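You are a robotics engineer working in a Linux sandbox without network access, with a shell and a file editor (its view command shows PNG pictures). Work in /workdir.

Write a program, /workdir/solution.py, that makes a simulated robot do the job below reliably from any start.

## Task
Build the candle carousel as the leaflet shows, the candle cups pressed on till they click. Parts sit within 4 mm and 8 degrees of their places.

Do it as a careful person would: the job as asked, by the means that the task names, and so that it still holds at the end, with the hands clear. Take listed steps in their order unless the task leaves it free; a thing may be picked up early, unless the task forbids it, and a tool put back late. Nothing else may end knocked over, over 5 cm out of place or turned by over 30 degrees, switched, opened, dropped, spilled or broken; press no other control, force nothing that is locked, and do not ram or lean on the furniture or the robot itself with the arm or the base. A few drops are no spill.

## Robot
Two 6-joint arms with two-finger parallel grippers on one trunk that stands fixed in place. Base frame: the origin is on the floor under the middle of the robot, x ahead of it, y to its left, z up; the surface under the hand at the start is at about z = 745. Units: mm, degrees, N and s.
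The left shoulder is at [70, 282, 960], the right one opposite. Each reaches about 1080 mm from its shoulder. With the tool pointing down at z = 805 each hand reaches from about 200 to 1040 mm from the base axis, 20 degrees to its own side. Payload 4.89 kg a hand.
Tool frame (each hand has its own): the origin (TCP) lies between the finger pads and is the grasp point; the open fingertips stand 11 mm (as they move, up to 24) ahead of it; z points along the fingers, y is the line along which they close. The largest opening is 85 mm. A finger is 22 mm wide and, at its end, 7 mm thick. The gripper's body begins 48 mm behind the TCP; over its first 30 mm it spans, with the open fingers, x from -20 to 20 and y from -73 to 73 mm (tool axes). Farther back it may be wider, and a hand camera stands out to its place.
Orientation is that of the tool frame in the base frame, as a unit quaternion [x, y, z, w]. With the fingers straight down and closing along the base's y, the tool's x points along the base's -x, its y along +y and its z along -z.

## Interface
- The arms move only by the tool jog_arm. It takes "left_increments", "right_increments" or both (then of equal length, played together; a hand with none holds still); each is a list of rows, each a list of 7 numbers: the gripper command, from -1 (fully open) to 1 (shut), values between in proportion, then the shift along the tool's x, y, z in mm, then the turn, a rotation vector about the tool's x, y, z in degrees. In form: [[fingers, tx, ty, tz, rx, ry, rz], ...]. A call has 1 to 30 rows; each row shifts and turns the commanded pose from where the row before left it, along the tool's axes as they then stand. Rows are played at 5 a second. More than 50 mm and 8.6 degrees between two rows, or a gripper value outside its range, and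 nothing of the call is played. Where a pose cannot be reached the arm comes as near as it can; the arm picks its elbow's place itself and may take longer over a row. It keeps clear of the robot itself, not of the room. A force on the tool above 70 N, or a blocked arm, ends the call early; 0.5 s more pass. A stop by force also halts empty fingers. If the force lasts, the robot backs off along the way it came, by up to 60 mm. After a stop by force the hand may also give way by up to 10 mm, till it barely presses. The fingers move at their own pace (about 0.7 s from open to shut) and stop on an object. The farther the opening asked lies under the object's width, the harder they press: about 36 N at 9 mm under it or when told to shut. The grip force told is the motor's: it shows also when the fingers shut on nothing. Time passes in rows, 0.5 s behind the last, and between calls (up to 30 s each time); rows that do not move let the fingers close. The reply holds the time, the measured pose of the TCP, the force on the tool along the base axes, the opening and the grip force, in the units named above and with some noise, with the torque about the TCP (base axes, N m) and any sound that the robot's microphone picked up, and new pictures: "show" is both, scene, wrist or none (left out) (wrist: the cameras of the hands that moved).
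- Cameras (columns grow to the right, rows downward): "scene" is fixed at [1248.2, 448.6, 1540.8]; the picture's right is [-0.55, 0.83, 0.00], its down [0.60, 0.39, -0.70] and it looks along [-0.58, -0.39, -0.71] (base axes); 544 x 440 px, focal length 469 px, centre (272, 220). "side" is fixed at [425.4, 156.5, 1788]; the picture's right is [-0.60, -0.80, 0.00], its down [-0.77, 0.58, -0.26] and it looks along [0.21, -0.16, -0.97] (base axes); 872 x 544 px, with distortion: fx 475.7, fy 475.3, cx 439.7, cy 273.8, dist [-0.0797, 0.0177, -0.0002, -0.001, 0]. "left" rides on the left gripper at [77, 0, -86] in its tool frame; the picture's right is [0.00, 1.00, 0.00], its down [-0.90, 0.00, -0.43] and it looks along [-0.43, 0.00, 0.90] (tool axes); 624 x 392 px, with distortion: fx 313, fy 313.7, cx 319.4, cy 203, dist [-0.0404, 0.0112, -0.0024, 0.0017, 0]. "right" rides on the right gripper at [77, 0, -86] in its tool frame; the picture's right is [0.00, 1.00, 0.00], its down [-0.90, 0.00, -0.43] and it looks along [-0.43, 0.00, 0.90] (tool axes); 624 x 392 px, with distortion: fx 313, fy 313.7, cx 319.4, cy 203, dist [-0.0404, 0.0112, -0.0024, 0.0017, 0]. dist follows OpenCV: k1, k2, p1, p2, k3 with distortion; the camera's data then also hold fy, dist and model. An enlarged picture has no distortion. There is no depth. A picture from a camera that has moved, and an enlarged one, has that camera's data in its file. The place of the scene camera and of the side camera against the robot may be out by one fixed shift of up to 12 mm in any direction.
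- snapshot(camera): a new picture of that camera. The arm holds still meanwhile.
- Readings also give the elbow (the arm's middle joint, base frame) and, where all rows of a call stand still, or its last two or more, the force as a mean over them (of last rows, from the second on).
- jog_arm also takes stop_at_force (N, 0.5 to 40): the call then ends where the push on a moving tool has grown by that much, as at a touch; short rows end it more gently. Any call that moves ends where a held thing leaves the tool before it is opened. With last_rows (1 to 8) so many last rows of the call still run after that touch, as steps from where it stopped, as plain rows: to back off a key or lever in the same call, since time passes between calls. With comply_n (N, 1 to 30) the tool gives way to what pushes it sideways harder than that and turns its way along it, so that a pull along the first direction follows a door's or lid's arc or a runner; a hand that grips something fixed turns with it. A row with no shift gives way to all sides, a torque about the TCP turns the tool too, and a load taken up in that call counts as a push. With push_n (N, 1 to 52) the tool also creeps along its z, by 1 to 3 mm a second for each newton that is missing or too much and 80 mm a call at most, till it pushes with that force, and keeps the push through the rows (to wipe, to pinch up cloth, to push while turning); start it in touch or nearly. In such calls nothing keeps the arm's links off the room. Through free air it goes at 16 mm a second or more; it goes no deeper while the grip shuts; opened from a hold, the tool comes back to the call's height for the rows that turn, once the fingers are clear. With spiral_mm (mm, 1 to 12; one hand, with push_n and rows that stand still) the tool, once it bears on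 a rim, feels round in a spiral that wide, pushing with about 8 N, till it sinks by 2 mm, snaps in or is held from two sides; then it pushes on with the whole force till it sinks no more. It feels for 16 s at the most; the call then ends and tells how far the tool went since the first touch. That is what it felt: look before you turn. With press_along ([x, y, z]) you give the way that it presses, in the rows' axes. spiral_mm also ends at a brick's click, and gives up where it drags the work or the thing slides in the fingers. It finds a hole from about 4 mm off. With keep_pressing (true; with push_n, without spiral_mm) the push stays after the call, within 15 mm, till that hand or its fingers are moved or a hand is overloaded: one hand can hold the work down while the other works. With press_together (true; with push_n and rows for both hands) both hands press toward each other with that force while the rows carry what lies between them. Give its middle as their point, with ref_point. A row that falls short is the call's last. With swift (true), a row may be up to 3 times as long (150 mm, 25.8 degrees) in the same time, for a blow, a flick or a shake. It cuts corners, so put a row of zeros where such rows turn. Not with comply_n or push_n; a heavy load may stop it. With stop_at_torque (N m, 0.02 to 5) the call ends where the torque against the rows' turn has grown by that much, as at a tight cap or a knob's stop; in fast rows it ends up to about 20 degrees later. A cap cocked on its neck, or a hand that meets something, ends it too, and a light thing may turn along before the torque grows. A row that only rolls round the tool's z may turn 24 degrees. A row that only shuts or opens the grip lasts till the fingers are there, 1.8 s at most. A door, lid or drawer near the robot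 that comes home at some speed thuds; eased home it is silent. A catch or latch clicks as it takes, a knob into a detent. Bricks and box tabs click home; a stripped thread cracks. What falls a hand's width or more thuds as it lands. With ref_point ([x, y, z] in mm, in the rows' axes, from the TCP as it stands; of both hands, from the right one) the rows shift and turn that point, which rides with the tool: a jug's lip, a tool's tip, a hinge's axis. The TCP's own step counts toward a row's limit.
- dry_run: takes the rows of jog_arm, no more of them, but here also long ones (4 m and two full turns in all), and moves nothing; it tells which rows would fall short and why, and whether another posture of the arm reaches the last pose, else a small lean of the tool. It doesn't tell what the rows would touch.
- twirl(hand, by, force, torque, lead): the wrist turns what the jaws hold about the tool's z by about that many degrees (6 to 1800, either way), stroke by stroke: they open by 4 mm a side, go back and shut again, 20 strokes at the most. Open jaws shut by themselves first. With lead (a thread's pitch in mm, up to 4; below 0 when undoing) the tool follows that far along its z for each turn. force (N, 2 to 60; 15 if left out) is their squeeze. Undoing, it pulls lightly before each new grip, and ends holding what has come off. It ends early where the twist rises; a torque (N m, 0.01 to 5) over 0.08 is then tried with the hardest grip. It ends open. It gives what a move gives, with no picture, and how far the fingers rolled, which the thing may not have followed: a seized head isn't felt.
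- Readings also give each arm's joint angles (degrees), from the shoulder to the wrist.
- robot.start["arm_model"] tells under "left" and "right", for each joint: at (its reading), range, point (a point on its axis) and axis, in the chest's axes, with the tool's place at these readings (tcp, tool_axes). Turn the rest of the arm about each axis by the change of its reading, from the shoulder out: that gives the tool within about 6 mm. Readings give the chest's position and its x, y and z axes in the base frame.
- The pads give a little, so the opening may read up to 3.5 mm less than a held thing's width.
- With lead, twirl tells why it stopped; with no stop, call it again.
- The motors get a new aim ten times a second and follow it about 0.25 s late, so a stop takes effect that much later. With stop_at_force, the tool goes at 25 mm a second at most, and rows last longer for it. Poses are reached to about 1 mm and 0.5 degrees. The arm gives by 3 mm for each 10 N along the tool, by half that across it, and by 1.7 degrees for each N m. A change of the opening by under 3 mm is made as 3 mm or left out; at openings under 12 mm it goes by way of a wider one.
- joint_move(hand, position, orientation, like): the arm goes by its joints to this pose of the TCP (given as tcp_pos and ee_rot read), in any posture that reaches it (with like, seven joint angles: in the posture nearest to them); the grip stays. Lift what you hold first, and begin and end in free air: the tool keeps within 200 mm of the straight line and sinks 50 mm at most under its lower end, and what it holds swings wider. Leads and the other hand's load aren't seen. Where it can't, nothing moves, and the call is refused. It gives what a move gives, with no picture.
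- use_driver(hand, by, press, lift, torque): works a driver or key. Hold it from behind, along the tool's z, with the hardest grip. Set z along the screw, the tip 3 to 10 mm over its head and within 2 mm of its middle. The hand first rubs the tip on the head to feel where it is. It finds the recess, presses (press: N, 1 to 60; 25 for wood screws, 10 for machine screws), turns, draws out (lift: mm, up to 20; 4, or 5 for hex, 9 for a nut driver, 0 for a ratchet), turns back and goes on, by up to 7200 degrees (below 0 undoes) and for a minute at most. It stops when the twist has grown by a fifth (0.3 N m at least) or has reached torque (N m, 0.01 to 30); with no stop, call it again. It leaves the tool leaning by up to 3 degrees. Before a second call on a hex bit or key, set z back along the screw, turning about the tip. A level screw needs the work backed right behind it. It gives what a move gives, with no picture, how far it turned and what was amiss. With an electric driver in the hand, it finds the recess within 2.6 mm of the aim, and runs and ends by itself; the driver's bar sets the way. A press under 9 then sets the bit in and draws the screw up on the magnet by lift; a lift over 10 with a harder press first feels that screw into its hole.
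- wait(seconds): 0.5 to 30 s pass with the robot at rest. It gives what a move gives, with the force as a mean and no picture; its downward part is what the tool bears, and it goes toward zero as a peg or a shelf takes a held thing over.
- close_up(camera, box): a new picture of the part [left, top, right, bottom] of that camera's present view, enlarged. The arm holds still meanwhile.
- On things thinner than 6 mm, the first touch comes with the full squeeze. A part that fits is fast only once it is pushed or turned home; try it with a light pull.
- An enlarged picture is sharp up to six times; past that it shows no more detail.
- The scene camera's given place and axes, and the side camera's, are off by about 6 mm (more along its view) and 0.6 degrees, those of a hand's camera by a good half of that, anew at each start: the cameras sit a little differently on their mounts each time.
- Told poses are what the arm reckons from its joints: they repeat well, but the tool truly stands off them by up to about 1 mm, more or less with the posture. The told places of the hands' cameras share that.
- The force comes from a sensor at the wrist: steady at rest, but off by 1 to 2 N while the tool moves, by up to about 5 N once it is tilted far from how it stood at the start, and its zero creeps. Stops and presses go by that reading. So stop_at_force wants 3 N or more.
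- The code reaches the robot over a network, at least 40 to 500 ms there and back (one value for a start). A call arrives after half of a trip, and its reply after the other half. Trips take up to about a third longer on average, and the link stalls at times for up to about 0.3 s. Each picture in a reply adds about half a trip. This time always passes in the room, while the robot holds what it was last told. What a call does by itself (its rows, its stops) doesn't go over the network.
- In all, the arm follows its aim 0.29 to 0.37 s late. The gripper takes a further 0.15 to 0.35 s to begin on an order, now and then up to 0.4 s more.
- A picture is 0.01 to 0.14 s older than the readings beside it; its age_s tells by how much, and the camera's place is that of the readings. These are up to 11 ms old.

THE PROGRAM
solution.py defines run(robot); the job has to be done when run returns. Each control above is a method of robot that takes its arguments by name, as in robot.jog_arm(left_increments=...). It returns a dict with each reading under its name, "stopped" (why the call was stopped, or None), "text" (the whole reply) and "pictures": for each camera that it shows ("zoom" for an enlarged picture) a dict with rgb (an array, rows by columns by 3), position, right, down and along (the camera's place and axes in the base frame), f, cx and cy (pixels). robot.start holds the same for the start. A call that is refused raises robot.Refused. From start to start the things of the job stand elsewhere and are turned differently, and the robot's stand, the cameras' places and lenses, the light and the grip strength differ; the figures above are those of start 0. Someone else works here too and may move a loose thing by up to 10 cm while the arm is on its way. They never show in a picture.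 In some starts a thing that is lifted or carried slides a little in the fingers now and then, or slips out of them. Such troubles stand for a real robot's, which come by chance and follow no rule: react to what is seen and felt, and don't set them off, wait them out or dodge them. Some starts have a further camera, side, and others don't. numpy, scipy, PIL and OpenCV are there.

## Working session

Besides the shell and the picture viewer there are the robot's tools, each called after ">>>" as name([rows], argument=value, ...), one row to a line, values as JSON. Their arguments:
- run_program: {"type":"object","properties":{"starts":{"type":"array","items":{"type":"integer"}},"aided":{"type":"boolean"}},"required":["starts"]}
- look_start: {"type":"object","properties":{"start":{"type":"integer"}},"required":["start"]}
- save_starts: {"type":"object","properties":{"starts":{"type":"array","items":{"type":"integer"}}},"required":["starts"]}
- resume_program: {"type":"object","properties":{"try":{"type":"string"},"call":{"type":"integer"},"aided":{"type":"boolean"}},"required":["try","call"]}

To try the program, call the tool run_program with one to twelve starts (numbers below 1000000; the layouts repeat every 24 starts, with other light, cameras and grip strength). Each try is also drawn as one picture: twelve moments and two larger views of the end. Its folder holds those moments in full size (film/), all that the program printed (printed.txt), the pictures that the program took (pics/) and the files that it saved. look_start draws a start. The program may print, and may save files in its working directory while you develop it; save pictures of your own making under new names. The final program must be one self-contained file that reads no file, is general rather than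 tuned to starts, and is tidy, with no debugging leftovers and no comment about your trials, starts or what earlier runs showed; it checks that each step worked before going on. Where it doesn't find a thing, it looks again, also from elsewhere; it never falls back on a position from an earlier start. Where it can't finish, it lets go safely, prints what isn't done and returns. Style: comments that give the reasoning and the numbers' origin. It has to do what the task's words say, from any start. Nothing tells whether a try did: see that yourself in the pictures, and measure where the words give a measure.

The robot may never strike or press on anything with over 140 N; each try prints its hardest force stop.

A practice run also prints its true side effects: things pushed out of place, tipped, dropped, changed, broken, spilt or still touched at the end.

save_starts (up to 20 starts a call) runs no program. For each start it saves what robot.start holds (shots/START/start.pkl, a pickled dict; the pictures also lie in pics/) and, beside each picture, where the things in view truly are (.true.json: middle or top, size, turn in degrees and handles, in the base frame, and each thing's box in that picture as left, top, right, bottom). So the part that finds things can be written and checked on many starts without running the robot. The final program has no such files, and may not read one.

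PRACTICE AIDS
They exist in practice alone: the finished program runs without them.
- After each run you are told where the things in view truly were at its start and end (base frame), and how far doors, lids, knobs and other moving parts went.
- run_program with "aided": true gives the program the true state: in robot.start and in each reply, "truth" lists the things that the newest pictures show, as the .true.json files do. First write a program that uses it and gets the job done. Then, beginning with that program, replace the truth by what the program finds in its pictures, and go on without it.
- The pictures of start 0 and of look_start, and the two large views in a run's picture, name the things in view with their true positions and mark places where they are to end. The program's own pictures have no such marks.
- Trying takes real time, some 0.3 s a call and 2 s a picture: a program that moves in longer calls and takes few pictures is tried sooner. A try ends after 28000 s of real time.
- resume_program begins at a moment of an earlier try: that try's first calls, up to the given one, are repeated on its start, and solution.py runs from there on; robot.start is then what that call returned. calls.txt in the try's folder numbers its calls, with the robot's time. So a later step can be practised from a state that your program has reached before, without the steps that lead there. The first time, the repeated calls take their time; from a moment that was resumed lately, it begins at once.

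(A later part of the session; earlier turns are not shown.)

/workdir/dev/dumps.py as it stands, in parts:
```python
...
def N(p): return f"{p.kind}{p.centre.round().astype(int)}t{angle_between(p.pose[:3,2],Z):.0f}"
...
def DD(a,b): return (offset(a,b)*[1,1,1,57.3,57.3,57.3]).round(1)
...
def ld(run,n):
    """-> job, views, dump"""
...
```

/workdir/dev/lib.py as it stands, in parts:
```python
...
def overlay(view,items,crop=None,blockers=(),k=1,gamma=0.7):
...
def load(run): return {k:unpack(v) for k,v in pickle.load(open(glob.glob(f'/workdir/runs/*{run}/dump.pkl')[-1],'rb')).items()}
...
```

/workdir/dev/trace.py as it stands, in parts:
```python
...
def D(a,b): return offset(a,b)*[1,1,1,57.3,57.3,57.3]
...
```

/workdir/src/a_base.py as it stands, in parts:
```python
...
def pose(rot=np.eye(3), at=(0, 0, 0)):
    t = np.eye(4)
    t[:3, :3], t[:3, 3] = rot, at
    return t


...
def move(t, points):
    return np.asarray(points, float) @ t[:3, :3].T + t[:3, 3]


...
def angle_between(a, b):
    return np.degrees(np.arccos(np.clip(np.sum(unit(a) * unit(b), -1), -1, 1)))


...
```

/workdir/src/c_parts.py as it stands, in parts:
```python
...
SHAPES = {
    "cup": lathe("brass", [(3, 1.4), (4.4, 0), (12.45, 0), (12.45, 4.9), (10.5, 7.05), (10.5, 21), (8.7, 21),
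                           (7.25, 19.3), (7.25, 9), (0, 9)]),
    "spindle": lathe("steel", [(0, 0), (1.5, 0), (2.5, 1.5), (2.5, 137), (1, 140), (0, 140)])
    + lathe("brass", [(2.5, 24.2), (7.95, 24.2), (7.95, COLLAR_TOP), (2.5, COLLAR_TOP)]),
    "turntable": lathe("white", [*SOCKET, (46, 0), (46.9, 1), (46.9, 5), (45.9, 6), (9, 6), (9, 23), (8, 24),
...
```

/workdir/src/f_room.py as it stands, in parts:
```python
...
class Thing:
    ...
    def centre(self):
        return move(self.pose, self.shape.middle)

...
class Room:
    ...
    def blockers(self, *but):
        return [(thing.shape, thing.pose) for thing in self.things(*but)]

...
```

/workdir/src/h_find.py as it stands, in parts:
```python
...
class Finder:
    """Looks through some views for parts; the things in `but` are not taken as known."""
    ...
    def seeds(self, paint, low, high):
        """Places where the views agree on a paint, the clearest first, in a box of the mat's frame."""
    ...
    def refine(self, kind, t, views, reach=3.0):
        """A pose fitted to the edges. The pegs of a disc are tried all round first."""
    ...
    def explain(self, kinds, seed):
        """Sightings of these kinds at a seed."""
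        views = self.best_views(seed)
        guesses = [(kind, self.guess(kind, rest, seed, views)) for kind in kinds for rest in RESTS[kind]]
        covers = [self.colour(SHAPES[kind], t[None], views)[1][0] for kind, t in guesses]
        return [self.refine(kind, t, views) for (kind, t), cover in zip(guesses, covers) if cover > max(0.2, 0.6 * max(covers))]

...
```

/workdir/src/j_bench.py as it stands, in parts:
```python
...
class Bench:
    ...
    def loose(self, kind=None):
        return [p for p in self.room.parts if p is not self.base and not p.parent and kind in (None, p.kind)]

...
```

```bash
cd /workdir && echo "== 14"; awk '$1>=1010 && $1<=1075' runs/021_start14/log.txt | cut -c1-420 | head -30; grep -n "" runs/021_start14/calls.txt | sed -n 596,612p | cut -c1-260; echo "== 5"; awk '$1>=700 && $1<=760' runs/021_start5/log.txt | cut -c1-260; python3 -c "
import pickle
s=pickle.load(open('runs/021_start14/start.pkl','rb'))
print(s['arm_model']['left']['range'],s['arm_model']['left']['at'])"
```

```text
== 14
 1016  117   review d089 3 gone [] new [] moved [] missing {}
 1016  117   NO PLAN vane[812 145 762]t50 2 0.2s
 1016  120   plan vane[812 145 762]t50 left ROUGH close [ 1.  -0.2  0.1] dir [ 0.2  0.4 -0.9] cost 6.7 tip [-0.4 -8.2  5.9] w 16.4 30 tilts 27 4 target 3 of 288 1.4s
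 1026  120   creep 6 True off [-0.3  0.3 -0.4  0.1 -0.3  0.3] F [-1.   0.1  2. ] w 30.4
 1032  121   hold [ 0.5  0.5  0.3 -0.4  0.1  0.6] sup 0.31 w 15.3 d090
 1032  121  > put_down d091 call 596
 1039  122   hold [ -0.8   1.4  -8.7  -4.8 -20.7   1. ] sup 0.47 w 15.3 d092
 1042  122      TEXT left hand out of reach, approached as far as the arm can: row 7 (row 7: joint 3 at its end (1 is at the should
 1044  122   creep 4 False off [-2.8  2.4  7.4 -1.2 -2.  -0. ] F [ 1.  -0.3  1.9] w 15.3
 1047  122      TEXT left hand out of reach, approached as far as the arm can: row 4 (row 4: joint 3 at its end (1 is at the should
 1047  122   creep 15 False off [ -0.8   3.9 -47.4  -0.1  -0.    0.1] F [ 1.   0.9 -1. ] w 30.0
 1049  122      TEXT left hand out of reach, approached as far as the arm can: row 5 (row 5: joint 3 at its end (1 is at the should
 1049  122   creep 25 False off [ -1.9   3.7 -29.1  -0.3  -0.3   0. ] F [ 0.4  0.  -0.7] w 30.0
 1049  122   !! Setback the hand is caught on its way out
 1049  122  > recover the hand is caught on its way out
 1050  122      TEXT left hand out of reach, approached as far as the arm can: row 3 (row 3: joint 3 at its end (1 is at the should
 1050  122   creep 15 False off [ -2.5   3.7 -19.1  -0.5  -0.5   0.1] F [ 0.   0.7 -0.9] w 30.0
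 1051  122      TEXT left hand out of reach, approached as far as the arm can: row 2 (row 2: joint 3 at its end (1 is at the should
 1051  122   creep 25 False off [ -2.8   4.1 -15.3  -0.5  -0.5   0.1] F [ 0.2 -0.2 -1.4] w 30.0
 1051  122   !! Setback the hand is caught on its way out
 1051  122  > recover the hand is caught on its way out
 1053  122      TEXT left hand out of reach, approached as far as the arm can: row 2 (row 2: joint 3 at its end (1 is at the should
 1053  122   creep 15 False off [ -3.6   3.9 -11.9  -0.5  -0.5   0.1] F [ 0.4  0.6 -1.3] w 30.0
 1054  122      TEXT left hand out of reach, approached as far as the arm can: row 2 (row 2: joint 3 at its end (1 is at the should
 1054  122   creep 25 False off [-4.1  4.3 -7.7 -0.6 -0.6  0.1] F [ 0.3  0.6 -1.8] w 30.0
 1054  122   !! Setback the hand is caught on its way out
 1054  122  > recover the hand is caught on its way out
 1055  122      TEXT left hand out of reach, approached as far as the arm can: row 1 (row 1: joint 3 at its end (1 is at the should
 1055  122   creep 15 False off [-3.9  4.3 -6.8 -0.6 -0.6  0.1] F [ 0.1  0.5 -2.1] w 30.0
 1056  122      TEXT left hand out of reach, approached as far as the arm can: row 1 (row 1: joint 3 at its end (1 is at the should
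596:596 1032.1 s close_up
597:597 1036.5 s jog_arm
598:598 1039.2 s jog_arm
599:599 1039.3 s close_up
600:600 1042.1 s jog_arm
601:601 1043.8 s jog_arm
602:602 1045.6 s jog_arm
603:603 1047.2 s jog_arm
604:604 1048.9 s jog_arm
605:605 1050.3 s jog_arm
606:606 1051.4 s jog_arm
607:607 1052.6 s jog_arm
608:608 1053.7 s jog_arm
609:609 1054.7 s jog_arm
610:610 1055.6 s jog_arm
611:611 1056.6 s jog_arm
612:612 1061.0 s jog_arm
== 5
  704   73   review d053 3 gone [] new [] moved [('candle[976 304 751]t91', [0.0, -0.0, 0.0, 9.0, -0.0, -0.0])] missing {}
  704   73   NO PLAN candle[976 304 751]t91 1 0.0s
  704   73   plan candle[976 304 751]t91 left ROUGH close [ 0.2 -1.  -0. ] dir [-1.  -0.2  0. ] cost 6.0 tip [ 0.  -0.1 23.5] w 14.0 22 tilts 3 92 target 1 of 6 0.2s
  712   73   creep 6 True off [ 0.4 -0.4  0.2  0.1  0.2 -0.2] F [ 0.  -0.4 -0.3] w 21.6
  717   73   hold [-0.4 -0.3  0.3 -0.1 -0.6 -0.9] sup 0.78 w 13.6 d054
  717   73  > put_down d055 call 401
  727   74   hold [-14.1   0.6 -16.    0.3  28.6   1. ] sup 0.50 w 13.6 d056
  730   74      TEXT left hand out of reach, approached as far as the arm can: row 4 (row 4: joint 4 at its end (1 is at the should
  730   74   creep 5 False off [-5.7 -2.4 26.1 -3.7 18.9 -0.3] F [ 1.4  1.6 -0.2] w 13.6
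  739   74  > fetch candle d057 call 408
  747   75   review d058 3 gone ['candle[672 149 811]t19'] new ['candle[681 150 784]t0'] moved [] missing {}
  747   75   plan candle[681 150 784]t0 left  close [-0.  1. -0.] dir [-0.  0. -1.] cost 1.1 tip [-0.  0. 22.] w 13.8 27 tilts 0 0 target 0 of 1 0.8s
  755   75   creep 6 True off [-0.2 -0.   0.3 -0.2  0.4  0.1] F [ 0.  -0.1  0.9] w 27.6
  760   76   hold [-0.1  0.2  0.3 -0.4 -0.4  0. ] sup 0.76 w 14.0 d059
  760   76  > insert left d060 call 421
[[-170.0, 170.0], [-95.0, 112.0], [0.0, 0.0], [2.0, 164.0], [-66.0, 273.0], [-170.0, 170.0], [-175.0, 175.0]] [0.18, 2.86, 0.0, 106.26, 109.11, 89.99, 0.19]
```

```bash
cd /workdir && echo "== 18"; awk '$1>=1160 && $1<=1290' runs/021_start18/log.txt | grep -v flip | cut -c1-260; echo "== 21"; awk '$1>=1140 && $1<=1215' runs/021_start21/log.txt | grep -v flip| cut -c1-260; echo "== 19"; awk '$1>=835 && $1<=915' runs/021_start19/log.txt | cut -c1-260
```

```text
== 18
 1163  136   review d094 3 gone [] new [] moved [('vane[956 255 756]t90', [-13.0, 7.0, -1.0, -76.0, -160.0, 29.0])] missing {}
 1163  137   NO PLAN vane[956 255 756]t90 2 0.9s
 1163  139   plan vane[956 255 756]t90 left  close [-0.  0.  1.] dir [-0.3  1.  -0. ] cost 2.7 tip [-2.6  1.7  7.5] w 15.0 22 tilts 5 44 target 28 of 288 0.5s
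 1176  139   creep 6 True off [ 0.7  0.1 -0.5 -0.1 -0.2  0.1] F [-0.5 -0.1  1.3] w 22.1
 1183  139   hold [ 0.6  0.1  0.4 -0.2 -0.3 -0.4] sup 0.82 w 15.2 d095
 1183  139  > put_down d096 call 622
 1198  139   hold [-0.   0.2  0.3  0.  -0.3  0.3] sup 0.88 w 15.2 d097
 1202  139   creep 4 True off [ 0.2 -0.7 -0.1  0.2 -0.1 -0.2] F [0.3 0.8 2.5] w 15.2
 1208  139  > fetch vane d098 call 630
 1217  140   review d099 3 gone [] new [] moved [('vane[670 151 763]t44', [1.0, 1.0, -3.0, -9.0, 0.0, 0.0])] missing {}
 1217  140   plan vane[670 151 763]t44 left  close [-0.  1. -0.] dir [-0.  0. -1.] cost 3.3 tip [0.  0.  9.5] w 11.1 18 tilts 44 3 target 1 of 2 0.2s
 1230  140   creep 6 True off [ 0.8  0.1  0.1 -0.2 -0.1 -0.1] F [-1.1 -1.6 -0.2] w 18.4
 1231  140      TEXT stopped in row 2 (left hand): the held thing left the tool; the commanded pose is now the measured one
 1233  140   !! Setback the fingers have not shut squarely on a vane
 1233  140  > recover the fingers have not shut squarely on a vane
 1238  140   > scan [670.3 150.7 762.5] 130
 1248  140    review d100 3 gone [] new [] moved [('vane[673 151 759]t30', [2.0, 0.0, -4.0, -9.0, 12.0, 0.0])] missing {}
 1248  140  > fetch vane d101 call 649
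 1258  143   review d102 3 gone ['vane[ 670 -130  761]t0'] new ['vane[ 666 -130  759]t28'] moved [] missing {}
 1258  143   plan vane[ 666 -130  759]t28 right  close [-0.  1. -0.] dir [-0.  0. -1.] cost 3.3 tip [0.  0.  9.5] w 11.1 24 tilts 28 3 target 0 of 2 0.2s
 1269  143   creep 6 True off [-0.7 -0.1 -0.4  0.  -0.1  0.2] F [0.3 1.1 0.2] w 24.0
 1275  143   hold [ 0.1 -0.4 -0.2  0.6  0.2  0.6] sup 0.85 w 11.2 d103
 1275  143  > insert right d104 call 663
 1280  146   follow hub True [-0.  -0.1  0.2  0.3  0.5 -0.1] yaw 150 
 1286  146   hold [ 0.1  0.1 -0.   0.3  0.2  0.5] sup 0.82 w 11.2 d105
 1286  149   follow hub True [-0.1 -0.1 -0.  -0.8  0.3  0. ] yaw 150 
== 21
 1145  133   follow hub True [-0.4 -1.  -0.2  0.6 -1.7 -0.2] yaw -29 
 1145  133   sits vane True [-0.3 -0.   0.9][-0.5  3.3  0.3]
 1145  133   verified vane[756 -44 908]t2
 1145  133  > fetch vane d100 call 639
 1154  133   review d101 3 gone [] new [] moved [] missing {}
 1154  133   NO PLAN vane[880 378 760]t28 1 0.1s
 1154  135   plan vane[880 378 760]t28 left ROUGH close [0.5 0.6 0.6] dir [ 0.3  0.5 -0.8] cost 5.3 tip [0.7 1.  5.9] w 23.0 36 tilts 13 13 target 2 of 288 0.4s
 1162  135   creep 6 True off [ 0.6 -0.2 -0.3  0.   0.3 -0.1] F [0.4 0.7 0.1] w 36.3
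 1164  135      TEXT stopped in row 2 (left hand): the held thing left the tool; the commanded pose is now the measured one
 1166  135   !! Setback the fingers have not shut squarely on a vane
 1166  135  > recover the fingers have not shut squarely on a vane
 1170  135   > scan [880.2 378.3 760.3] 130
 1176  137    review d102 3 gone ['vane[880 378 760]t28'] new ['vane[881 367 760]t28'] moved [] missing {}
 1176  137  > fetch vane d103 call 658
 1182  137   review d104 3 gone [] new [] moved [] missing {}
 1182  138   plan vane[882 367 760]t28 left  close [-1.  0.  0.] dir [ 0.   0.5 -0.9] cost 5.0 tip [ 0.   2.3 11.8] w 15.1 22 tilts 9 29 target 0 of 1 0.7s
 1191  138   creep 6 True off [-0.2  0.2 -0.4  0.2 -0.1 -0. ] F [0.3 0.9 0.9] w 21.8
 1197  138   hold [-0.2 -0.2  0.1  0.1  0.3 -0.2] sup 0.93 w 14.8 d105
 1197  138  > insert left d106 call 671
 1211  141   follow hub True [ 0.4 -0.  -0.2  0.1  0.6  0.2] yaw -29 
== 19
  836   76   follow cup True [-0.1 -0.3 -0.2 -0.2 -0.  -0. ] yaw 0 
  836   77   sits candle True [-0.1  0.3  0.1][ 0.3  0.1 -3.2]
  836   77   verified candle[775 -75 811]t0
  836   77  > fetch hub d057 call 417
  849   77   review d058 3 gone [] new [] moved [] missing {}
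  849   79   plan hub[ 724 -318  770]t0 right  close [ 0.5  0.9 -0. ] dir [-0.2  0.1 -1. ] cost 2.0 tip [-6.7  3.9  9.5] w 19.8 33 tilts 15 15 target 0 of 1 1.5s
  857   80   !! Setback a hub is no longer where it was
  857   80  > recover a hub is no longer where it was
  860   80   > scan [ 724.4 -318.   769.6] 130
  868   80    review d059 3 gone [] new [] moved [('finial[ 645 -239  769]t1', [-0.0, -0.0, 0.0, 1.0, -1.0, 7.0])] missing {}
  868   80  > fetch hub d060 call 434
  875   83   review d061 3 gone ['hub[ 724 -318  770]t0'] new ['hub[ 702 -362  769]t0'] moved [] missing {}
  875   83   !! Setback a hub is no longer where it was
  875   83  > recover a hub is no longer where it was
  875   83   > scan [ 724.4 -318.   769.6] 130
  886   84    review d062 3 gone [] new [] moved [('finial[ 645 -240  770]t2', [-0.0, -0.0, 1.0, 2.0, -0.0, 8.0])] missing {}
  886   84  > fetch hub d063 call 446
  894   85   review d064 3 gone [] new [] moved [] missing {}
  894   86   plan hub[ 702 -362  770]t0 right  close [ 0.5  0.9 -0. ] dir [-0.2  0.1 -1. ] cost 2.0 tip [-6.7  3.9  9.5] w 19.8 33 tilts 15 15 target 0 of 1 1.5s
  904   87   creep 6 True off [-0.   0.1  0.2 -0.1 -0.   0.2] F [ 0.   0.  -0.5] w 32.9
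  910   87   hold [ 0.2  0.2 -0.1 -0.   0.1  0.2] sup 0.77 w 19.9 d065
  910   87  > insert right d066 call 459
```

```bash
cd /workdir && cat dev/t29.py; cat dev/dumps.py; cat src/d_vision.py
```

```text
from dumps import *
cases=[(0,3),(3,8),(3,13),(6,8),(11,3),(13,3),(13,8),(19,8),(19,14),(21,3),(21,13),(1,3)]
ims=[]
for s,n in cases:
    j,vs,D=ld('020_start%d'%s,n);arm=j.active;v=vs[0];part=arm.held[0];was=D['was'];v.blockers=v.blockers[:1]
    arm.grasp.rough=True
    arm.held=(part,squared('vane',was,arm.opening) if (s,n)!=(1,3) else was);h=arm.held[1];arm.look=lambda p:v;t0=time.time();j.check_hold(arm);v.blockers=v.blockers[:1]
    print(s,n,'w',arm.opening,'snap',DD(h,was),'then',DD(arm.held[1],h),'sup %.2f'%support(part.shape,v.tool@arm.held[1],[v],slack=.35),'%.1fs'%(time.time()-t0))
    ims.append(cv2.resize(overlay(v,[(part.shape,v.tool@arm.held[1])]),(440,276)))
cv2.imwrite('/workdir/tmp/a.png',np.vstack([np.hstack(ims[i:i+3]) for i in range(0,12,3)]))
from lib import *
from fake import Fake
def N(p): return f"{p.kind}{p.centre.round().astype(int)}t{angle_between(p.pose[:3,2],Z):.0f}"
def P(t): return f"{t[:3,3].round(1)}{np.degrees(rotvec(t)).round(1)}"
def DD(a,b): return (offset(a,b)*[1,1,1,57.3,57.3,57.3]).round(1)
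def rundir(run): return sorted(glob.glob(f'/workdir/runs/{run}' if '_' in str(run) else f'/workdir/runs/*_start{run}'))[-1]
def unview(d):
    c=d['told'];rgb=cv2.imdecode(d['jpg'],1)
    v=View(dict(rgb=rgb,position=c[:3,3],right=c[:3,0],down=c[:3,1],along=c[:3,2],f=d['f'],cx=d['centre'][0],cy=d['centre'][1]));v.camera=d['camera'];v.tool=d['tool'];v.tint=d['tint']
    v.blockers=[(fingers(round(d['opening'])),v.tool)]+([(SHAPES[d['held'][0]],v.tool@d['held'][1])] if d['held'] else []);return v
def ld(run,n):
    """-> job, views, dump"""
    rd=rundir(run);D=pickle.load(open(glob.glob(f'{rd}/d{n:03d}_*.pkl')[0],'rb'));S=D['state'];s=int(rd.split('start')[-1].split('_')[0])
    j=Job.__new__(Job);r=Fake(s%24)
    if os.path.exists(rd+'/start.pkl'): r.start.update(pickle.load(open(rd+'/start.pkl','rb')))
    j.arms=[Arm(r,h) for h in ('left','right')];j.room=room=Room(j.arms,S['mat']);j.random=np.random.default_rng(2)
    room.leaflet=hull('white',S['leaflet'],50);room.clutter=S['clutter']
    room.parts=[Thing(k,getshape(k),t) for k,t,_,_ in S['parts']]
    for p,(_,_,par,seat) in zip(room.parts,S['parts']): p.parent=None if par is None else room.parts[par];p.seat=seat
    j.base=room.parts[0];j.ready=[];j.active=None;j.regrasp=S['regrasp']
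    for a,d in zip(j.arms,S['arms']):
        for k in ('at','aim','mount','bias','tint','opening','asked','way_out'): setattr(a,k,d[k])
        r.r[a.name+'_tcp_pos']=a.aim[:3,3]-a.bias;r.r[a.name+'_ee_rot']=Rotation.from_matrix(a.aim[:3,:3]).as_quat();r.r[a.name+'_grip_width']=a.opening
        if d['ready']: j.ready.append(a)
        if d['active']: j.active=a
        if d['held']: k,h,w,o,t=d['held'];a.held=(Thing(k,SHAPES[k],t),h);a.grasp=Grasp(h,w,o)
    return j,[unview(v) for v in D['views']],D
def show(j,views,out,items=None,cols=2,k=1,raw=False):
    ims=[]
    for v in views:
        if raw: ims.append(overlay(v,[],k=k));continue
        its=items if items is not None else j.room.blockers()
        im=overlay(v,its,blockers=(),k=k)
        ims.append(im)
    while len(ims)%cols: ims.append(np.zeros_like(ims[0]))
    h,w=ims[0].shape[:2];ims=[cv2.resize(i,(w,h)) for i in ims]
    cv2.imwrite('/workdir/tmp/'+out,np.vstack([np.hstack(ims[i:i+cols]) for i in range(0,len(ims),cols)]))


# ---------------------------------------------------------------------------------------------
# Pictures, and fitting a shape to the edges in them.
# ---------------------------------------------------------------------------------------------

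def sample(image, uv):
    """The image at any array of (column, row) places; zero outside."""
    flat = uv.reshape(-1, 2).astype(np.float32)
    count = len(flat)
    flat = np.vstack([flat, np.zeros((256 - count % 256, 2), np.float32)]).reshape(-1, 256, 2)
    values = cv2.remap(image, flat, None, cv2.INTER_LINEAR)
    return values.reshape(-1, *image.shape[2:])[:count].reshape(*uv.shape[:-1], *image.shape[2:])


def tones(rgb):
    """Lightness, red against green and blue against green, as logarithms: shade changes only the first."""
    r, g, b = cv2.split(np.log(rgb.astype(np.float32) + 12))
    return cv2.merge([(r + g + b) / 3, r - g, b - g])


def hidden(points, eye, blockers):
    """Which points have one of these shapes, each at its pose, between them and the eye."""
    rays = unit(points - eye)
    covered = np.zeros(len(points), bool)
    for shape, t in blockers:
        middle = move(t, shape.middle) - eye
        near = ~covered & (middle @ middle - (rays @ middle) ** 2 < (shape.radius + 1) ** 2)
        if near.any():
            back = inv(t)
            covered[near] = shape.hides(move(back, points[near]), move(back, eye), 0.5)
    return covered


class View:
    """An enlarged (so undistorted) picture. The camera's pose has x to the right, y down and z ahead."""

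    def __init__(self, picture, mount=np.eye(4)):
        axes = np.column_stack([picture["right"], picture["down"], picture["along"]])
        self.told = pose(Rotation.from_matrix(axes).as_matrix(), picture["position"])
        self.camera = self.told @ mount
        self.f, self.centre = picture["f"], np.array([picture["cx"], picture["cy"]])
        self.rgb = picture["rgb"]
        self.size = np.array(self.rgb.shape[1::-1])
        self.tool, self.blockers = None, []  # for a hand camera: the tool's pose, and the fingers with their load
        self.tint = np.zeros(3)  # the mat's tones, as this camera gives them

    @property
    def eye(self):
        return self.camera[:3, 3]

    def project(self, points):
        q = (points - self.eye) @ self.camera[:3, :3]
        return self.centre + self.f * q[..., :2] / np.maximum(q[..., 2:], 1e-3)

    def rays(self, uv):
        xy = (uv - self.centre) / self.f
        return np.concatenate([xy, np.ones_like(xy[..., :1])], -1) @ self.camera[:3, :3].T

    def at_height(self, uv, z):
        rays = self.rays(np.asarray(uv, float))
        return self.eye + rays * ((z - self.eye[2]) / rays[..., 2:])

    def scale(self, point):
        """Pixels for each mm at that point."""
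        return self.f / max(np.dot(point - self.eye, self.camera[:3, 2]), 1.0)

    def sees(self, points, blockers=()):
        """Which points lie in the picture with nothing known in front of them."""
        uv = self.project(points)
        seen = np.all((uv > 2) & (uv < self.size - 3), 1)
        seen[seen] = ~hidden(points[seen], self.eye, [*self.blockers, *blockers])
        return seen

    @functools.lru_cache(16)
    def slope(self, level):
        """Gradients by column and by row, at a blur of about 2 ** level pixels.

        Lightness counts for less than hue, which plays down shadows and the mat's grid. A step
        of 1 in a tone gives a peak of about 1 at every level.
        """
        image = self.rgb.astype(np.float32)
        for _ in range(level):
            image = cv2.pyrDown(image)
        image = tones(cv2.GaussianBlur(image, (0, 0), 1.0)) * np.float32([0.8, 1.2, 1.2])
        return [cv2.Sobel(image, -1, dx, 1 - dx, scale=0.42) for dx in (1, 0)]

    def edge_strength(self, uv, normals, level):
        """From 0 to 1: how clear an edge runs across these normals at these places."""
        gx, gy = (sample(g, uv / 2 ** level) for g in self.slope(level))
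        nx, ny = normals[..., :1], normals[..., 1:]
        strength = np.maximum(norm(gx * nx + gy * ny) - 1.2 * norm(gy * nx - gx * ny), 0)
        return strength / (strength + 0.1)


def visible_edges(shape, t, view, blockers=()):
    """The edges that a view shows of a shape at pose t, as rows (point, tangent), and their weights."""
    eye = move(inv(t), view.eye)
    points, tangents, weights = shape.showing(eye)
    index = np.flatnonzero(view.sees(move(t, points), blockers))
    index = index[::len(index) // 800 + 1]
    index = index[~shape.hides(points[index], eye)]
    return np.c_[points, tangents][index], weights[index]


def match_edges(edges, t, view, reach):
    """Looks up to `reach` mm to both sides of each edge for the nearest clear edge in the picture.

    Gives the points, the direction in space in which each was looked for, how far off the edge
    was found (mm) and how clear it is (0 to 1).
    """
    points, tangents = move(t, edges[:, :3]), edges[:, 3:6] @ t[:3, :3].T
    across = unit(np.cross(points - view.eye, tangents))
    uv = view.project(points)
    run = unit(view.project(points + 0.1 * tangents) - uv)
    normals = run[:, ::-1] * [1, -1]
    rate = np.sum((view.project(points + across) - uv) * normals, 1)
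    normals, rate = normals * np.sign(rate)[:, None], np.abs(rate) + 1e-6
    span = max(reach * np.median(rate), 3.0)
    level = int(np.clip(np.log2(span / 6), 0, 3))
    steps = np.linspace(-span, span, 25)
    strength = view.edge_strength(uv[:, None] + steps[:, None] * normals[:, None], normals[:, None], level)
    before, here, after = strength[:, :-2], strength[:, 1:-1], strength[:, 2:]
    merit = np.where((here >= before) & (here > after), here, 0) * np.exp(-2 * (steps[1:-1] / span) ** 2)
    rows, best = np.arange(len(uv)), merit.argmax(1)
    a, b, c = before[rows, best], here[rows, best], after[rows, best]
    found = steps[best + 1] + span / 12 * np.clip(0.5 * (c - a) / np.maximum(2 * b - a - c, 1e-6), -0.5, 0.5)
    return points, across, found / rate, np.where(merit[rows, best] > 0, b, 0)


def edge_terms(edges, weights, t, view, reach, pivot):
    """One view's normal equations for a shift of the shape and a turn about the pivot.

    The errors of neighbouring edge points go together, so a view counts as 25 separate
    measurements at most, each good to 0.15 mm or 0.7 pixels, or less in the coarse rounds.
    """
    if len(edges) < 6:
        return np.zeros((6, 6)), np.zeros(6)
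    points, across, miss, clear = match_edges(edges, t, view, reach)
    noise = max(0.15, 0.7 / view.scale(pivot))
    w = weights * clear ** 2 / (1 + (miss / max(reach / 3, noise)) ** 2)
    w *= min(25 / weights.sum(), 0.3) / max(noise, reach / 8) ** 2
    rows = np.c_[across, np.cross(points - pivot, across)]
    return rows.T @ (rows * w[:, None]), rows.T @ (w * miss)


def belief(shifts, turns, axes=np.eye(4)):
    """The information matrix of a pose that is known to so many mm along, and degrees about, some axes."""
    rot = np.kron(np.eye(2), axes[:3, :3])
    spread = np.r_[np.broadcast_to(shifts, 3), np.radians(np.broadcast_to(turns, 3))]
    return rot @ np.diag(spread ** -2.0) @ rot.T


def fit(shape, guess, views, prior, reach=3.0, blockers=(), pivot=None, start=None):
    """The pose that lays a shape's edges on those in the views; prior tells how sure the guess is."""
    pivot = shape.middle if pivot is None else pivot
    t = guess if start is None else start
    while True:
        showing = [visible_edges(shape, t, view, blockers) for view in views]
        for _ in range(3):
            point = move(t, pivot)
            info, pull = prior.copy(), prior @ offset(guess, t, pivot)
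            for view, (edges, weights) in zip(views, showing):
                h, g = edge_terms(edges, weights, t, view, reach, point)
                info, pull = info + h, pull + g
            t = nudged(t, np.linalg.solve(info, pull), point)
        if reach < 0.7:
            return t
        reach *= 0.6


def support(shape, t, views, blockers=(), slack=0.5):
    """From 0 to 1: how much of a shape's visible edges the views confirm, to within `slack` mm."""
    total = confirmed = 0.0
    for view in views:
        edges, weights = visible_edges(shape, t, view, blockers)
        if len(edges) >= 6:
            within = max(slack, 1.2 / view.scale(move(t, shape.middle)))
            _, _, miss, clear = match_edges(edges, t, view, 2 * within)
            confirmed += np.sum(weights * np.minimum(clear / 0.6, 1) * np.exp(-(miss / within) ** 4))
            total += weights.sum()
    return confirmed / max(total, 10.0)
```

```bash
cd /workdir/dev && export OMP_NUM_THREADS=1 OPENBLAS_NUM_THREADS=1 && cat > t31.py <<'E'
from dumps import *
import sys
ims=[]
for c in sys.argv[1:]:
    run,n=c.split(':');j,vs,D=ld(run,int(n));arm=j.active;v=vs[0];part=arm.held[0];v.blockers=v.blockers[:1]
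    ims+= [cv2.resize(overlay(v,x),(500,314)) for x in ([],[(part.shape,v.tool@D['was'])],[(part.shape,v.tool@arm.held[1])])]
cv2.imwrite('/workdir/tmp/a.png',np.vstack([np.hstack(ims[i:i+3]) for i in range(0,len(ims),3)]))
E
python3 t31.py 021_start5:54 021_start5:56 021_start14:90 021_start14:92
```

```text
(no output)
```

View /workdir/tmp/a.png

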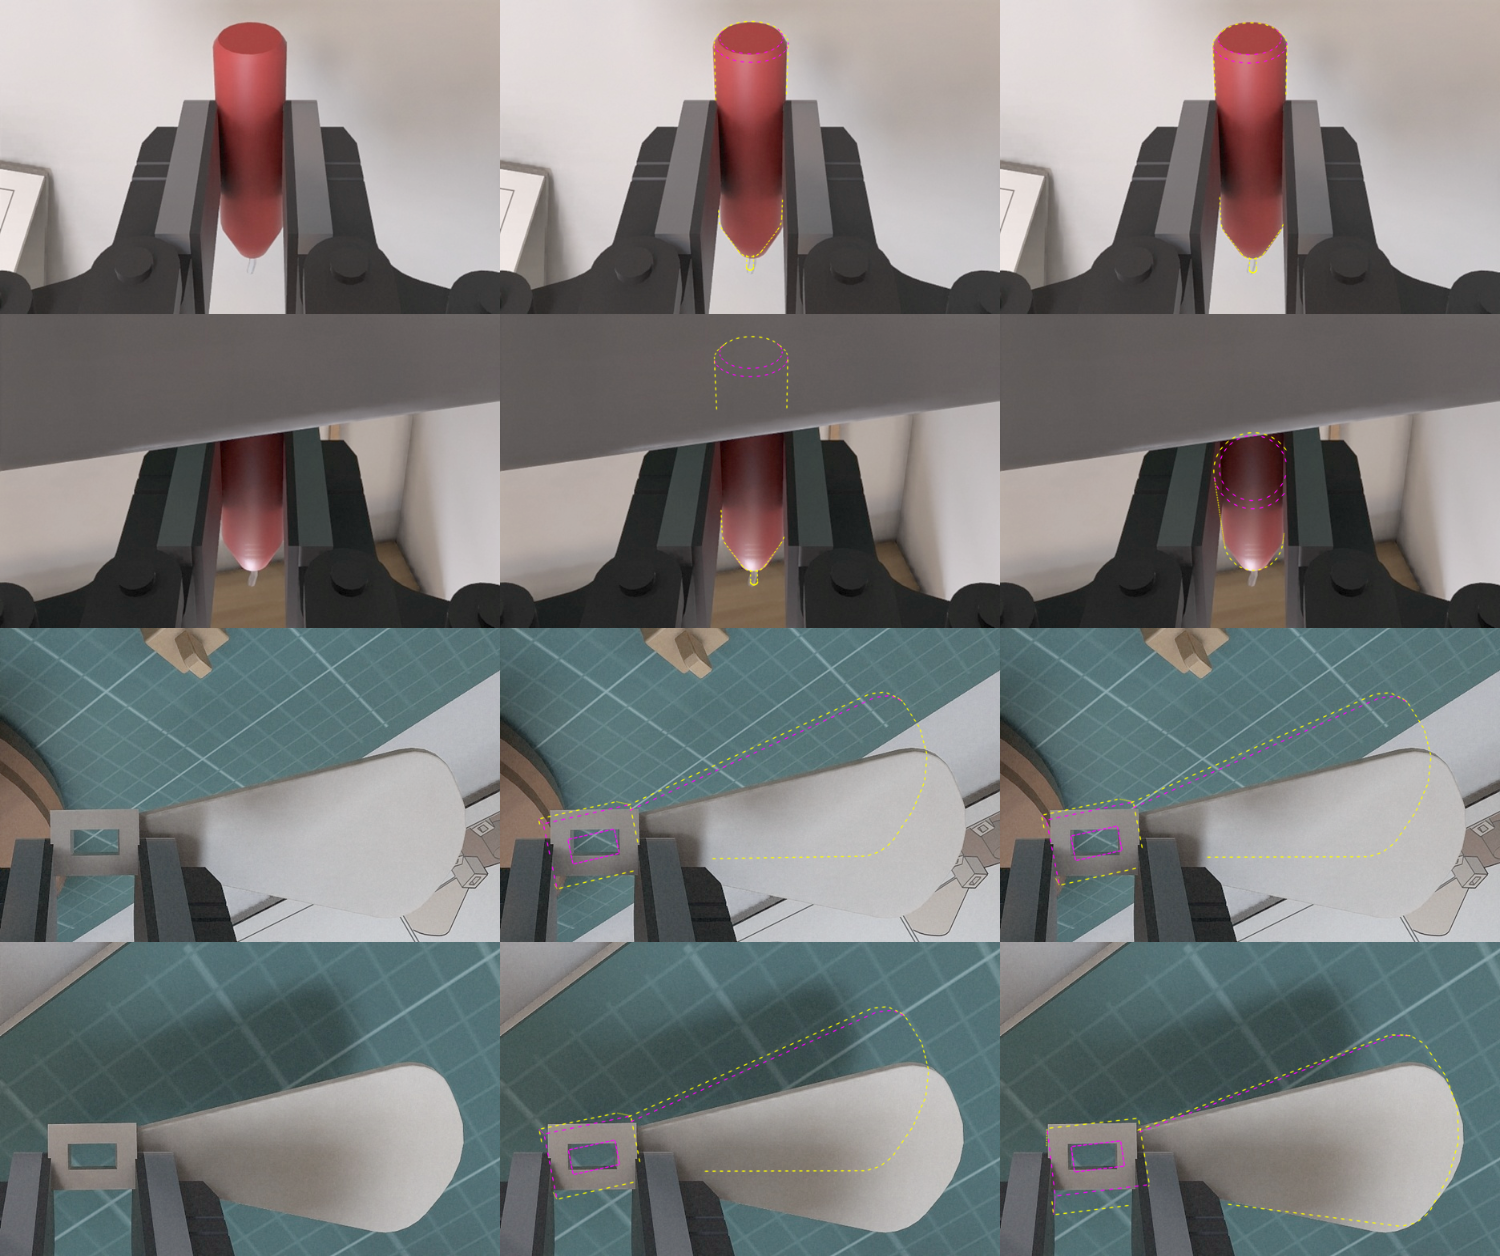

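```bash
cd /workdir && for s in 14 21; do echo "=== $s"; awk '/fetch finial/{f=1} f' runs/021_start$s/log.txt | grep -E "plan|review|!!|creep 4|TEXT" | cut -c1-230 | head -22; done; echo == 4; head -60 runs/021_start4/log.txt | grep -E "review|search|scan|!!" | cut -c1-700
```

```text
=== 14
 1185  146   review d104 3 gone [] new [] moved [('finial[ 975 -286  753]t88', [-0.0, -0.0, 0.0, 7.0, -1.0, 0.0])] missing {}
 1185  148   plan finial[ 975 -286  753]t88 right  close [ 0.  1. -0.] dir [ 1.  0. -0.] cost 3.1 tip [4.  0.  5.7] w 18.0 31 tilts 2 2 target 6 of 72 1.3s
 1213  149   creep 4 True off [-0.2 -0.3  1.5  0.  -0.3 -0.2] F [-0.6 -0.5  2.7] w 17.6
 1227  149   review d109 3 gone [] new [] moved [('finial[ 708 -209  762]t102', [-3.0, 1.0, 2.0, -13.0, -8.0, -0.0])] missing {}
 1227  161   plan finial[ 708 -209  762]t102 right  close [-0.  1.  0.] dir [-1.  0.  0.] cost 3.1 tip [-4.   0.   5.7] w 18.0 31 tilts 12 12 target 13 of 72 2.9s
 1260  161   creep 4 True off [-0.9  0.4  1.4 -0.2  0.1 -0.2] F [-1.1 -1.   3.1] w 17.6
 1272  161   review d114 3 gone [] new [] moved [('finial[ 669 -149  762]t104', [-0.0, -1.0, 1.0, -10.0, -0.0, -3.0])] missing {}
 1272  175   plan finial[ 669 -149  762]t104 right  close [-0.  1.  0.] dir [-1.  0.  0.] cost 3.1 tip [-4.   0.   5.7] w 18.0 31 tilts 14 14 target 11 of 72 3.5s
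 1306  175   creep 4 False off [ 0.2 -0.   1.2 -0.1 -0.  -0.3] F [-0.7 -0.6  1. ] w 17.6
 1317  176   review d119 3 gone [] new [] moved [] missing {}
 1317  191   plan finial[ 670 -150  762]t103 right  close [-0.  1.  0.] dir [-1.  0.  0.] cost 3.1 tip [-4.   0.   5.7] w 18.0 31 tilts 13 13 target 0 of 72 3.9s
 1354  192   creep 4 True off [-0.3 -0.4  1.4 -0.1 -0.  -0.1] F [-0.4 -1.7  3.3] w 17.6
 1366  192   review d124 3 gone [] new [] moved [] missing {}
 1366  208   plan finial[ 670 -150  762]t104 right  close [-0.  1.  0.] dir [-1.  0.  0.] cost 3.1 tip [-4.   0.   5.7] w 18.0 31 tilts 14 14 target 11 of 72 3.6s
 1402  208   creep 4 False off [0.1 0.3 1.3 0.2 0.2 0.2] F [-1.  -1.2  1.3] w 17.6
 1414  209   review d129 3 gone [] new [] moved [('finial[ 670 -149  762]t103', [-0.0, -0.0, 0.0, -7.0, 1.0, -2.0])] missing {}
 1414  223   plan finial[ 670 -149  762]t103 right  close [-0.  1.  0.] dir [-1.  0.  0.] cost 3.1 tip [-4.   0.   5.7] w 18.0 31 tilts 13 13 target 0 of 72 3.8s
 1449  224   creep 4 True off [ 0.4  0.1  1.2  0.1 -0.1 -0.1] F [-1.  -0.9  3.1] w 17.6
 1461  224   review d134 3 gone [] new [] moved [('finial[ 670 -149  762]t104', [-0.0, -0.0, 1.0, 9.0, -1.0, 2.0])] missing {}
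 1461  240   plan finial[ 670 -149  762]t104 right  close [-0.  1.  0.] dir [-1.  0.  0.] cost 3.1 tip [-4.   0.   5.7] w 18.0 31 tilts 14 14 target 0 of 72 4.0s
 1498  241   creep 4 False off [-0.4  0.4  1.3  0.2  0.2 -0.1] F [-1.3 -1.   0.4] w 17.6
 1510  241   review d139 3 gone [] new [] moved [] missing {}
=== 21
 1253  148   review d109 3 gone [] new [] moved [] missing {}
 1253  152   plan finial[ 912 -201  770]t0 right  close [-0.  1. -0.] dir [-0.  0. -1.] cost 3.2 tip [-0.   0.   1.7] w 18.0 31 tilts 0 0 target 0 of 1 3.3s
 1282  154   creep 4 False off [ 0.3 -0.4  1.9 -0.  -0.3  0.1] F [ 0.8  0.1 -0.3] w 17.9
 1293  154   review d115 3 gone [] new [] moved [] missing {}
 1293  159   plan finial[ 669 -150  770]t0 right  close [-0.  1. -0.] dir [-0.  0. -1.] cost 3.2 tip [-0.   0.   1.7] w 18.0 31 tilts 0 0 target 0 of 1 5.1s
 1303  159   !! Setback a finial is no longer where it was
 1313  160    review d116 3 gone ['finial[ 669 -150  770]t0'] new ['finial[ 726 -224  761]t102'] moved [] missing {}
 1320  161   review d118 3 gone [] new [] moved [] missing {}
 1320  170   plan finial[ 726 -223  761]t103 right  close [-0.  1.  0.] dir [-1.  0.  0.] cost 3.1 tip [-4.   0.   5.7] w 18.0 31 tilts 13 13 target 7 of 72 2.7s
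 1355  170   creep 4 False off [ 0.2  0.4  1.8  0.1 -0.   0.2] F [1.  0.8 1.1] w 17.6
 1367  171   review d123 3 gone [] new [] moved [('finial[ 669 -149  761]t103', [-0.0, 0.0, -1.0, 6.0, 2.0, 1.0])] missing {}
 1367  180   plan finial[ 669 -149  761]t103 right  close [-0.  1.  0.] dir [-1.  0.  0.] cost 3.1 tip [-4.   0.   5.7] w 18.0 31 tilts 13 13 target 0 of 72 3.6s
 1397  181   creep 4 True off [-0.1  0.4  1.8 -0.2 -0.3  0.1] F [0.1 0.9 2.9] w 17.6
 1408  181   review d128 3 gone [] new [] moved [('finial[ 669 -149  761]t102', [-1.0, 0.0, -1.0, 7.0, 2.0, 2.0])] missing {}
 1408  191   plan finial[ 669 -149  761]t102 right  close [-0.  1.  0.] dir [-1.  0.  0.] cost 3.1 tip [-4.   0.   5.7] w 18.0 31 tilts 12 12 target 0 of 72 3.8s
 1439  192   creep 4 False off [ 0.4 -0.1  2.1 -0.  -0.3  0.2] F [1.2 0.8 0.8] w 17.6
 1450  192   review d133 3 gone [] new [] moved [('finial[ 669 -149  761]t102', [-1.0, 0.0, -1.0, 7.0, 2.0, 2.0])] missing {}
 1450  202   plan finial[ 669 -149  761]t102 right  close [-0.  1.  0.] dir [-1.  0.  0.] cost 3.1 tip [-4.   0.   5.7] w 18.0 31 tilts 12 12 target 0 of 72 3.7s
 1482  202   creep 4 False off [ 0.4 -0.3  2.1  0.2 -0.1  0.2] F [1.  0.3 0.6] w 17.6
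 1494  203   review d138 3 gone [] new [] moved [('finial[ 669 -149  761]t102', [-0.0, 1.0, -1.0, 7.0, -2.0, 2.0])] missing {}
 1494  215   plan finial[ 669 -149  761]t102 right  close [-0.  1.  0.] dir [-1.  0.  0.] cost 3.1 tip [-4.   0.   5.7] w 18.0 31 tilts 12 12 target 1 of 72 3.4s
 1528  216   creep 4 False off [ 0.3 -0.4  2.  -0.1 -0.2  0.1] F [0.4 0.8 0.6] w 17.6
== 4
  172   33   review d001 24 gone [] new ['vane[848  90 761]t27', 'vane[897 272 761]t27', 'vane[ 971 -411  751]t28', 'cup[790 184 765]t1', 'cup[644  21 764]t1', 'vane[ 891 -305  760]t28', 'candle[645 -71 784]t1', 'vane[ 802 -531  757]t31', 'vane[806 264 761]t29', 'hub[ 769 -337  770]t0', 'turntable[682 259 766]t1', 'candle[839 195 786]t1', 'finial[ 721 -522  769]t3', 'tree[ 657 -300  778]t1', 'tree[ 875 -488  778]t1', 'tree[ 682 -157  777]t1'] moved [] missing {'cup': 1, 'candle': 1}
  206   34   review d003 3 gone [] new [] moved [] missing {'cup': 1, 'candle': 1}
  254   36   review d008 3 gone [] new [] moved [] missing {'cup': 1, 'candle': 1}
  300   37   > search cup
  366   45    review d013 24 gone [] new ['candle[ 646 -181  785]t0'] moved [('candle[839 195 785]t1', [1.0, -0.0, -0.0, -0.0, -1.0, 7.0])] missing {'cup': 1}
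  366   46    > scan [965.2 181.4 760.7] 45
  388   49     review d014 3 gone [] new [] moved [] missing {'cup': 1}
  388   49    > scan [980.2 184.4 751.7] 45
  395   50     review d015 3 gone [] new [] moved [] missing {'cup': 1}
  395   50    > scan [950.2 178.4 769.7] 45
  403   53     review d016 3 gone [] new [] moved [] missing {'cup': 1}
  403   53    > scan [968.2 196.4 751.7] 45
  411   55     review d017 3 gone [] new [] moved [] missing {'cup': 1}
  411   55   !! Setback no cup can be found
  411   55   > search cup
  478   63    review d019 24 gone [] new ['cup[967 184 754]t92'] moved [('finial[ 721 -523  769]t3', [0.0, -0.0, -0.0, -1.0, -2.0, 5.0])] missing {}
  499   65   review d020 3 gone [] new [] moved [] missing {}
```

```bash
cd /workdir/dev && export OMP_NUM_THREADS=1 OPENBLAS_NUM_THREADS=1 && awk '$1>=500 && $1<=640' ../runs/021_start9/log.txt | grep -E "plan|PLAN|review|hold|>" | cut -c1-200; cat > t32.py <<'E'
from dumps import *
j,vs,D=ld('021_start4',20)
cup=[p for p in j.loose('cup')][0];T=cup.pose;print(N(cup))
ims=[]
for n in (14,15,16):
    j,vs,D=ld('021_start4',n)
    f=Finder(j.room,vs);print(n,D['low'],D['high'],move(inv(j.room.mat),cup.centre))
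    s=f.refine('cup',T,vs);print('true start',s.edges,s.colour,DD(s.pose,T))
    for seed in list(itertools.islice(f.seeds('brass',D['low'],D['high']),3)):
        print(' seed',seed.round(),[(x.kind,round(x.edges,2),round(x.colour,2),x.centre.round().tolist(),round(angle_between(x.pose[:3,2],Z))) for x in f.explain(['cup'],seed)])
    ims+=[cv2.resize(overlay(v,[(SHAPES['cup'],s.pose)]),(500,314)) for v in vs]
cv2.imwrite('/workdir/tmp/a.png',np.vstack([np.hstack(ims[i:i+3]) for i in range(0,len(ims),3)]))
E
python3 t32.py
```

```text
  508   59  > fetch tree d037 call 301
  519   59   review d038 3 gone [] new [] moved [] missing {}
  519   59   NO PLAN tree[ 684 -475  754]t103 1 0.0s
  519   60   NO PLAN tree[ 684 -475  754]t103 6 0.1s
  519   61   plan tree[ 684 -475  754]t103 right ROUGH close [-0.1  1.  -0.2] dir [-0.9  0.   0.4] cost 4.5 tip [-3.6  1.2 22.1] w 23.1 36 tilts 13 13 target 9 of 72 0.8s
  535   61   hold [-2.5 -3.  -2.  -6.   0.1 10.7] sup 0.82 w 22.0 d039
  535   61  > put_down d040 call 314
  542   61   hold [ 0.2 -0.2 -0.5 -0.2 -0.1  0.4] sup 0.84 w 22.0 d041
  550   61  > fetch tree d042 call 321
  556   62   review d043 3 gone [] new [] moved [] missing {}
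  556   62   plan tree[ 669 -151  763]t104 right  close [-0.  1. -0.] dir [-0.5  0.  -0.9] cost 3.1 tip [1.9 0.  7.3] w 21.8 35 tilts 74 29 target 0 of 1 0.8s
  574   62   hold [ 1.1  0.2 -0.5 -0.   0.7  0.1] sup 0.69 w 21.7 d044
  574   62  > insert right d045 call 334
  574   63  > put_down d046 call 334
  583   64   hold [ 0.5  0.1 -0.5 -0.1  0.4 -0. ] sup 0.67 w 21.7 d047
  593   64  > fetch tree d048 call 341
  598   64   review d049 3 gone [] new [] moved [] missing {}
  598   64   plan tree[ 670 -152  778]t0 right  close [-0.  1. -0.] dir [-0.  0. -1.] cost 2.7 tip [-0.  0.  8.] w 21.8 35 tilts 0 1 target 0 of 1 0.3s
  609   65   hold [ 0.   0.2 -0.2  0.2  0.1 -0. ] sup 0.76 w 21.7 d050
  609   65  > insert right d051 call 354
  621   67   hold [-0.3 -0.   0.2  0.  -0.4  0. ] sup 0.70 w 21.7 d052
  637   73  > fetch candle d053 call 370
cup[967 184 754]t92
14 [129. 247.] [219. 337.] [175.8  294.61   0.65]
true start 0.7312832843814647 0.6690703059367465 [-0.2  0.2  0.4  4.4  0.2  0.3]
 seed [971. 184. 752.] [('cup', np.float64(0.29), np.float64(0.61), [966.0, 184.0, 755.0], 4), ('cup', np.float64(0.29), np.float64(0.57), [963.0, 181.0, 762.0], 36), ('cup', np.float64(0.27), np.float64(0.6), [963.0, 184.0, 761.0], 46), ('cup', np.float64(0.32), np.float64(0.61), [964.0, 184.0, 756.0], 83), ('cup', np.float64(0.34), np.float64(0.6), [965.0, 185.0, 755.0], 90), ('cup', np.float64(0.32), np.float64(0.57), [963.0, 185.0, 757.0], 168)]
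 seed [956. 181. 770.] [('cup', np.float64(0.29), np.float64(0.6), [966.0, 184.0, 755.0], 6), ('cup', np.float64(0.3), np.float64(0.58), [963.0, 184.0, 763.0], 34), ('cup', np.float64(0.27), np.float64(0.59), [965.0, 184.0, 758.0], 27), ('cup', np.float64(0.33), np.float64(0.61), [964.0, 184.0, 756.0], 85), ('cup', np.float64(0.37), np.float64(0.6), [965.0, 185.0, 755.0], 87), ('cup', np.float64(0.34), np.float64(0.61), [966.0, 185.0, 754.0], 174)]
 seed [962. 196. 752.] [('cup', np.float64(0.26), np.float64(0.61), [966.0, 184.0, 756.0], 5), ('cup', np.float64(0.31), np.float64(0.54), [964.0, 185.0, 760.0], 24), ('cup', np.float64(0.25), np.float64(0.58), [962.0, 182.0, 763.0], 37), ('cup', np.float64(0.33), np.float64(0.61), [964.0, 184.0, 756.0], 84), ('cup', np.float64(0.37), np.float64(0.6), [965.0, 185.0, 754.0], 88), ('cup', np.float64(0.32), np.float64(0.57), [966.0, 185.0, 753.0], 172)]
15 [144. 250.] [234. 340.] [175.8  294.61   0.65]
true start 0.7515867972265324 0.6682420539421674 [-0.3 -0.   0.9  6.6 -0.2 -0. ]
 seed [971. 184. 752.] [('cup', np.float64(0.31), np.float64(0.6), [968.0, 184.0, 754.0], 0), ('cup', np.float64(0.3), np.float64(0.59), [965.0, 183.0, 758.0], 22), ('cup', np.float64(0.25), np.float64(0.62), [962.0, 184.0, 760.0], 26), ('cup', np.float64(0.35), np.float64(0.6), [964.0, 184.0, 756.0], 83), ('cup', np.float64(0.33), np.float64(0.59), [965.0, 184.0, 755.0], 92), ('cup', np.float64(0.33), np.float64(0.6), [966.0, 185.0, 753.0], 174)]
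 seed [956. 181. 770.] [('cup', np.float64(0.23), np.float64(0.6), [967.0, 185.0, 758.0], 7), ('cup', np.float64(0.34), np.float64(0.52), [963.0, 185.0, 761.0], 29), ('cup', np.float64(0.3), np.float64(0.58), [965.0, 183.0, 758.0], 25), ('cup', np.float64(0.75), np.float64(0.67), [967.0, 184.0, 755.0], 94), ('cup', np.float64(0.35), np.float64(0.58), [965.0, 184.0, 756.0], 91), ('cup', np.float64(0.34), np.float64(0.59), [965.0, 184.0, 754.0], 171)]
 seed [962. 196. 752.] [('cup', np.float64(0.31), np.float64(0.6), [968.0, 184.0, 754.0], 0), ('cup', np.float64(0.33), np.float64(0.52), [963.0, 184.0, 761.0], 32), ('cup', np.float64(0.24), np.float64(0.62), [962.0, 184.0, 759.0], 27), ('cup', np.float64(0.36), np.float64(0.6), [964.0, 184.0, 756.0], 83), ('cup', np.float64(0.35), np.float64(0.58), [965.0, 184.0, 756.0], 92), ('cup', np.float64(0.34), np.float64(0.58), [966.0, 184.0, 754.0], 171)]
16 [114. 244.] [204. 334.] [175.8  294.61   0.65]
true start 0.6898108436986672 0.6703642421582083 [-0.4 -0.   0.9  5.5 -0.3  0.4]
 seed [971. 184. 752.] [('cup', np.float64(0.28), np.float64(0.61), [966.0, 184.0, 756.0], 3), ('cup', np.float64(0.34), np.float64(0.56), [964.0, 185.0, 760.0], 30), ('cup', np.float64(0.28), np.float64(0.6), [962.0, 183.0, 763.0], 42), ('cup', np.float64(0.35), np.float64(0.62), [964.0, 184.0, 756.0], 84), ('cup', np.float64(0.36), np.float64(0.61), [965.0, 185.0, 755.0], 91), ('cup', np.float64(0.27), np.float64(0.59), [966.0, 183.0, 753.0], 177)]
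 seed [956. 181. 770.] [('cup', np.float64(0.28), np.float64(0.61), [966.0, 184.0, 756.0], 4), ('cup', np.float64(0.32), np.float64(0.57), [965.0, 184.0, 757.0], 26), ('cup', np.float64(0.29), np.float64(0.6), [965.0, 183.0, 758.0], 29), ('cup', np.float64(0.36), np.float64(0.62), [964.0, 184.0, 756.0], 83), ('cup', np.float64(0.36), np.float64(0.6), [965.0, 185.0, 755.0], 91), ('cup', np.float64(0.33), np.float64(0.61), [965.0, 185.0, 755.0], 170)]
 seed [962. 196. 752.] [('cup', np.float64(0.28), np.float64(0.62), [966.0, 184.0, 756.0], 4), ('cup', np.float64(0.32), np.float64(0.55), [962.0, 184.0, 762.0], 31), ('cup', np.float64(0.28), np.float64(0.59), [964.0, 183.0, 762.0], 35), ('cup', np.float64(0.2), np.float64(0.56), [963.0, 179.0, 756.0], 89), ('cup', np.float64(0.36), np.float64(0.6), [965.0, 185.0, 755.0], 91), ('cup', np.float64(0.29), np.float64(0.6), [966.0, 182.0, 753.0], 180)]
```

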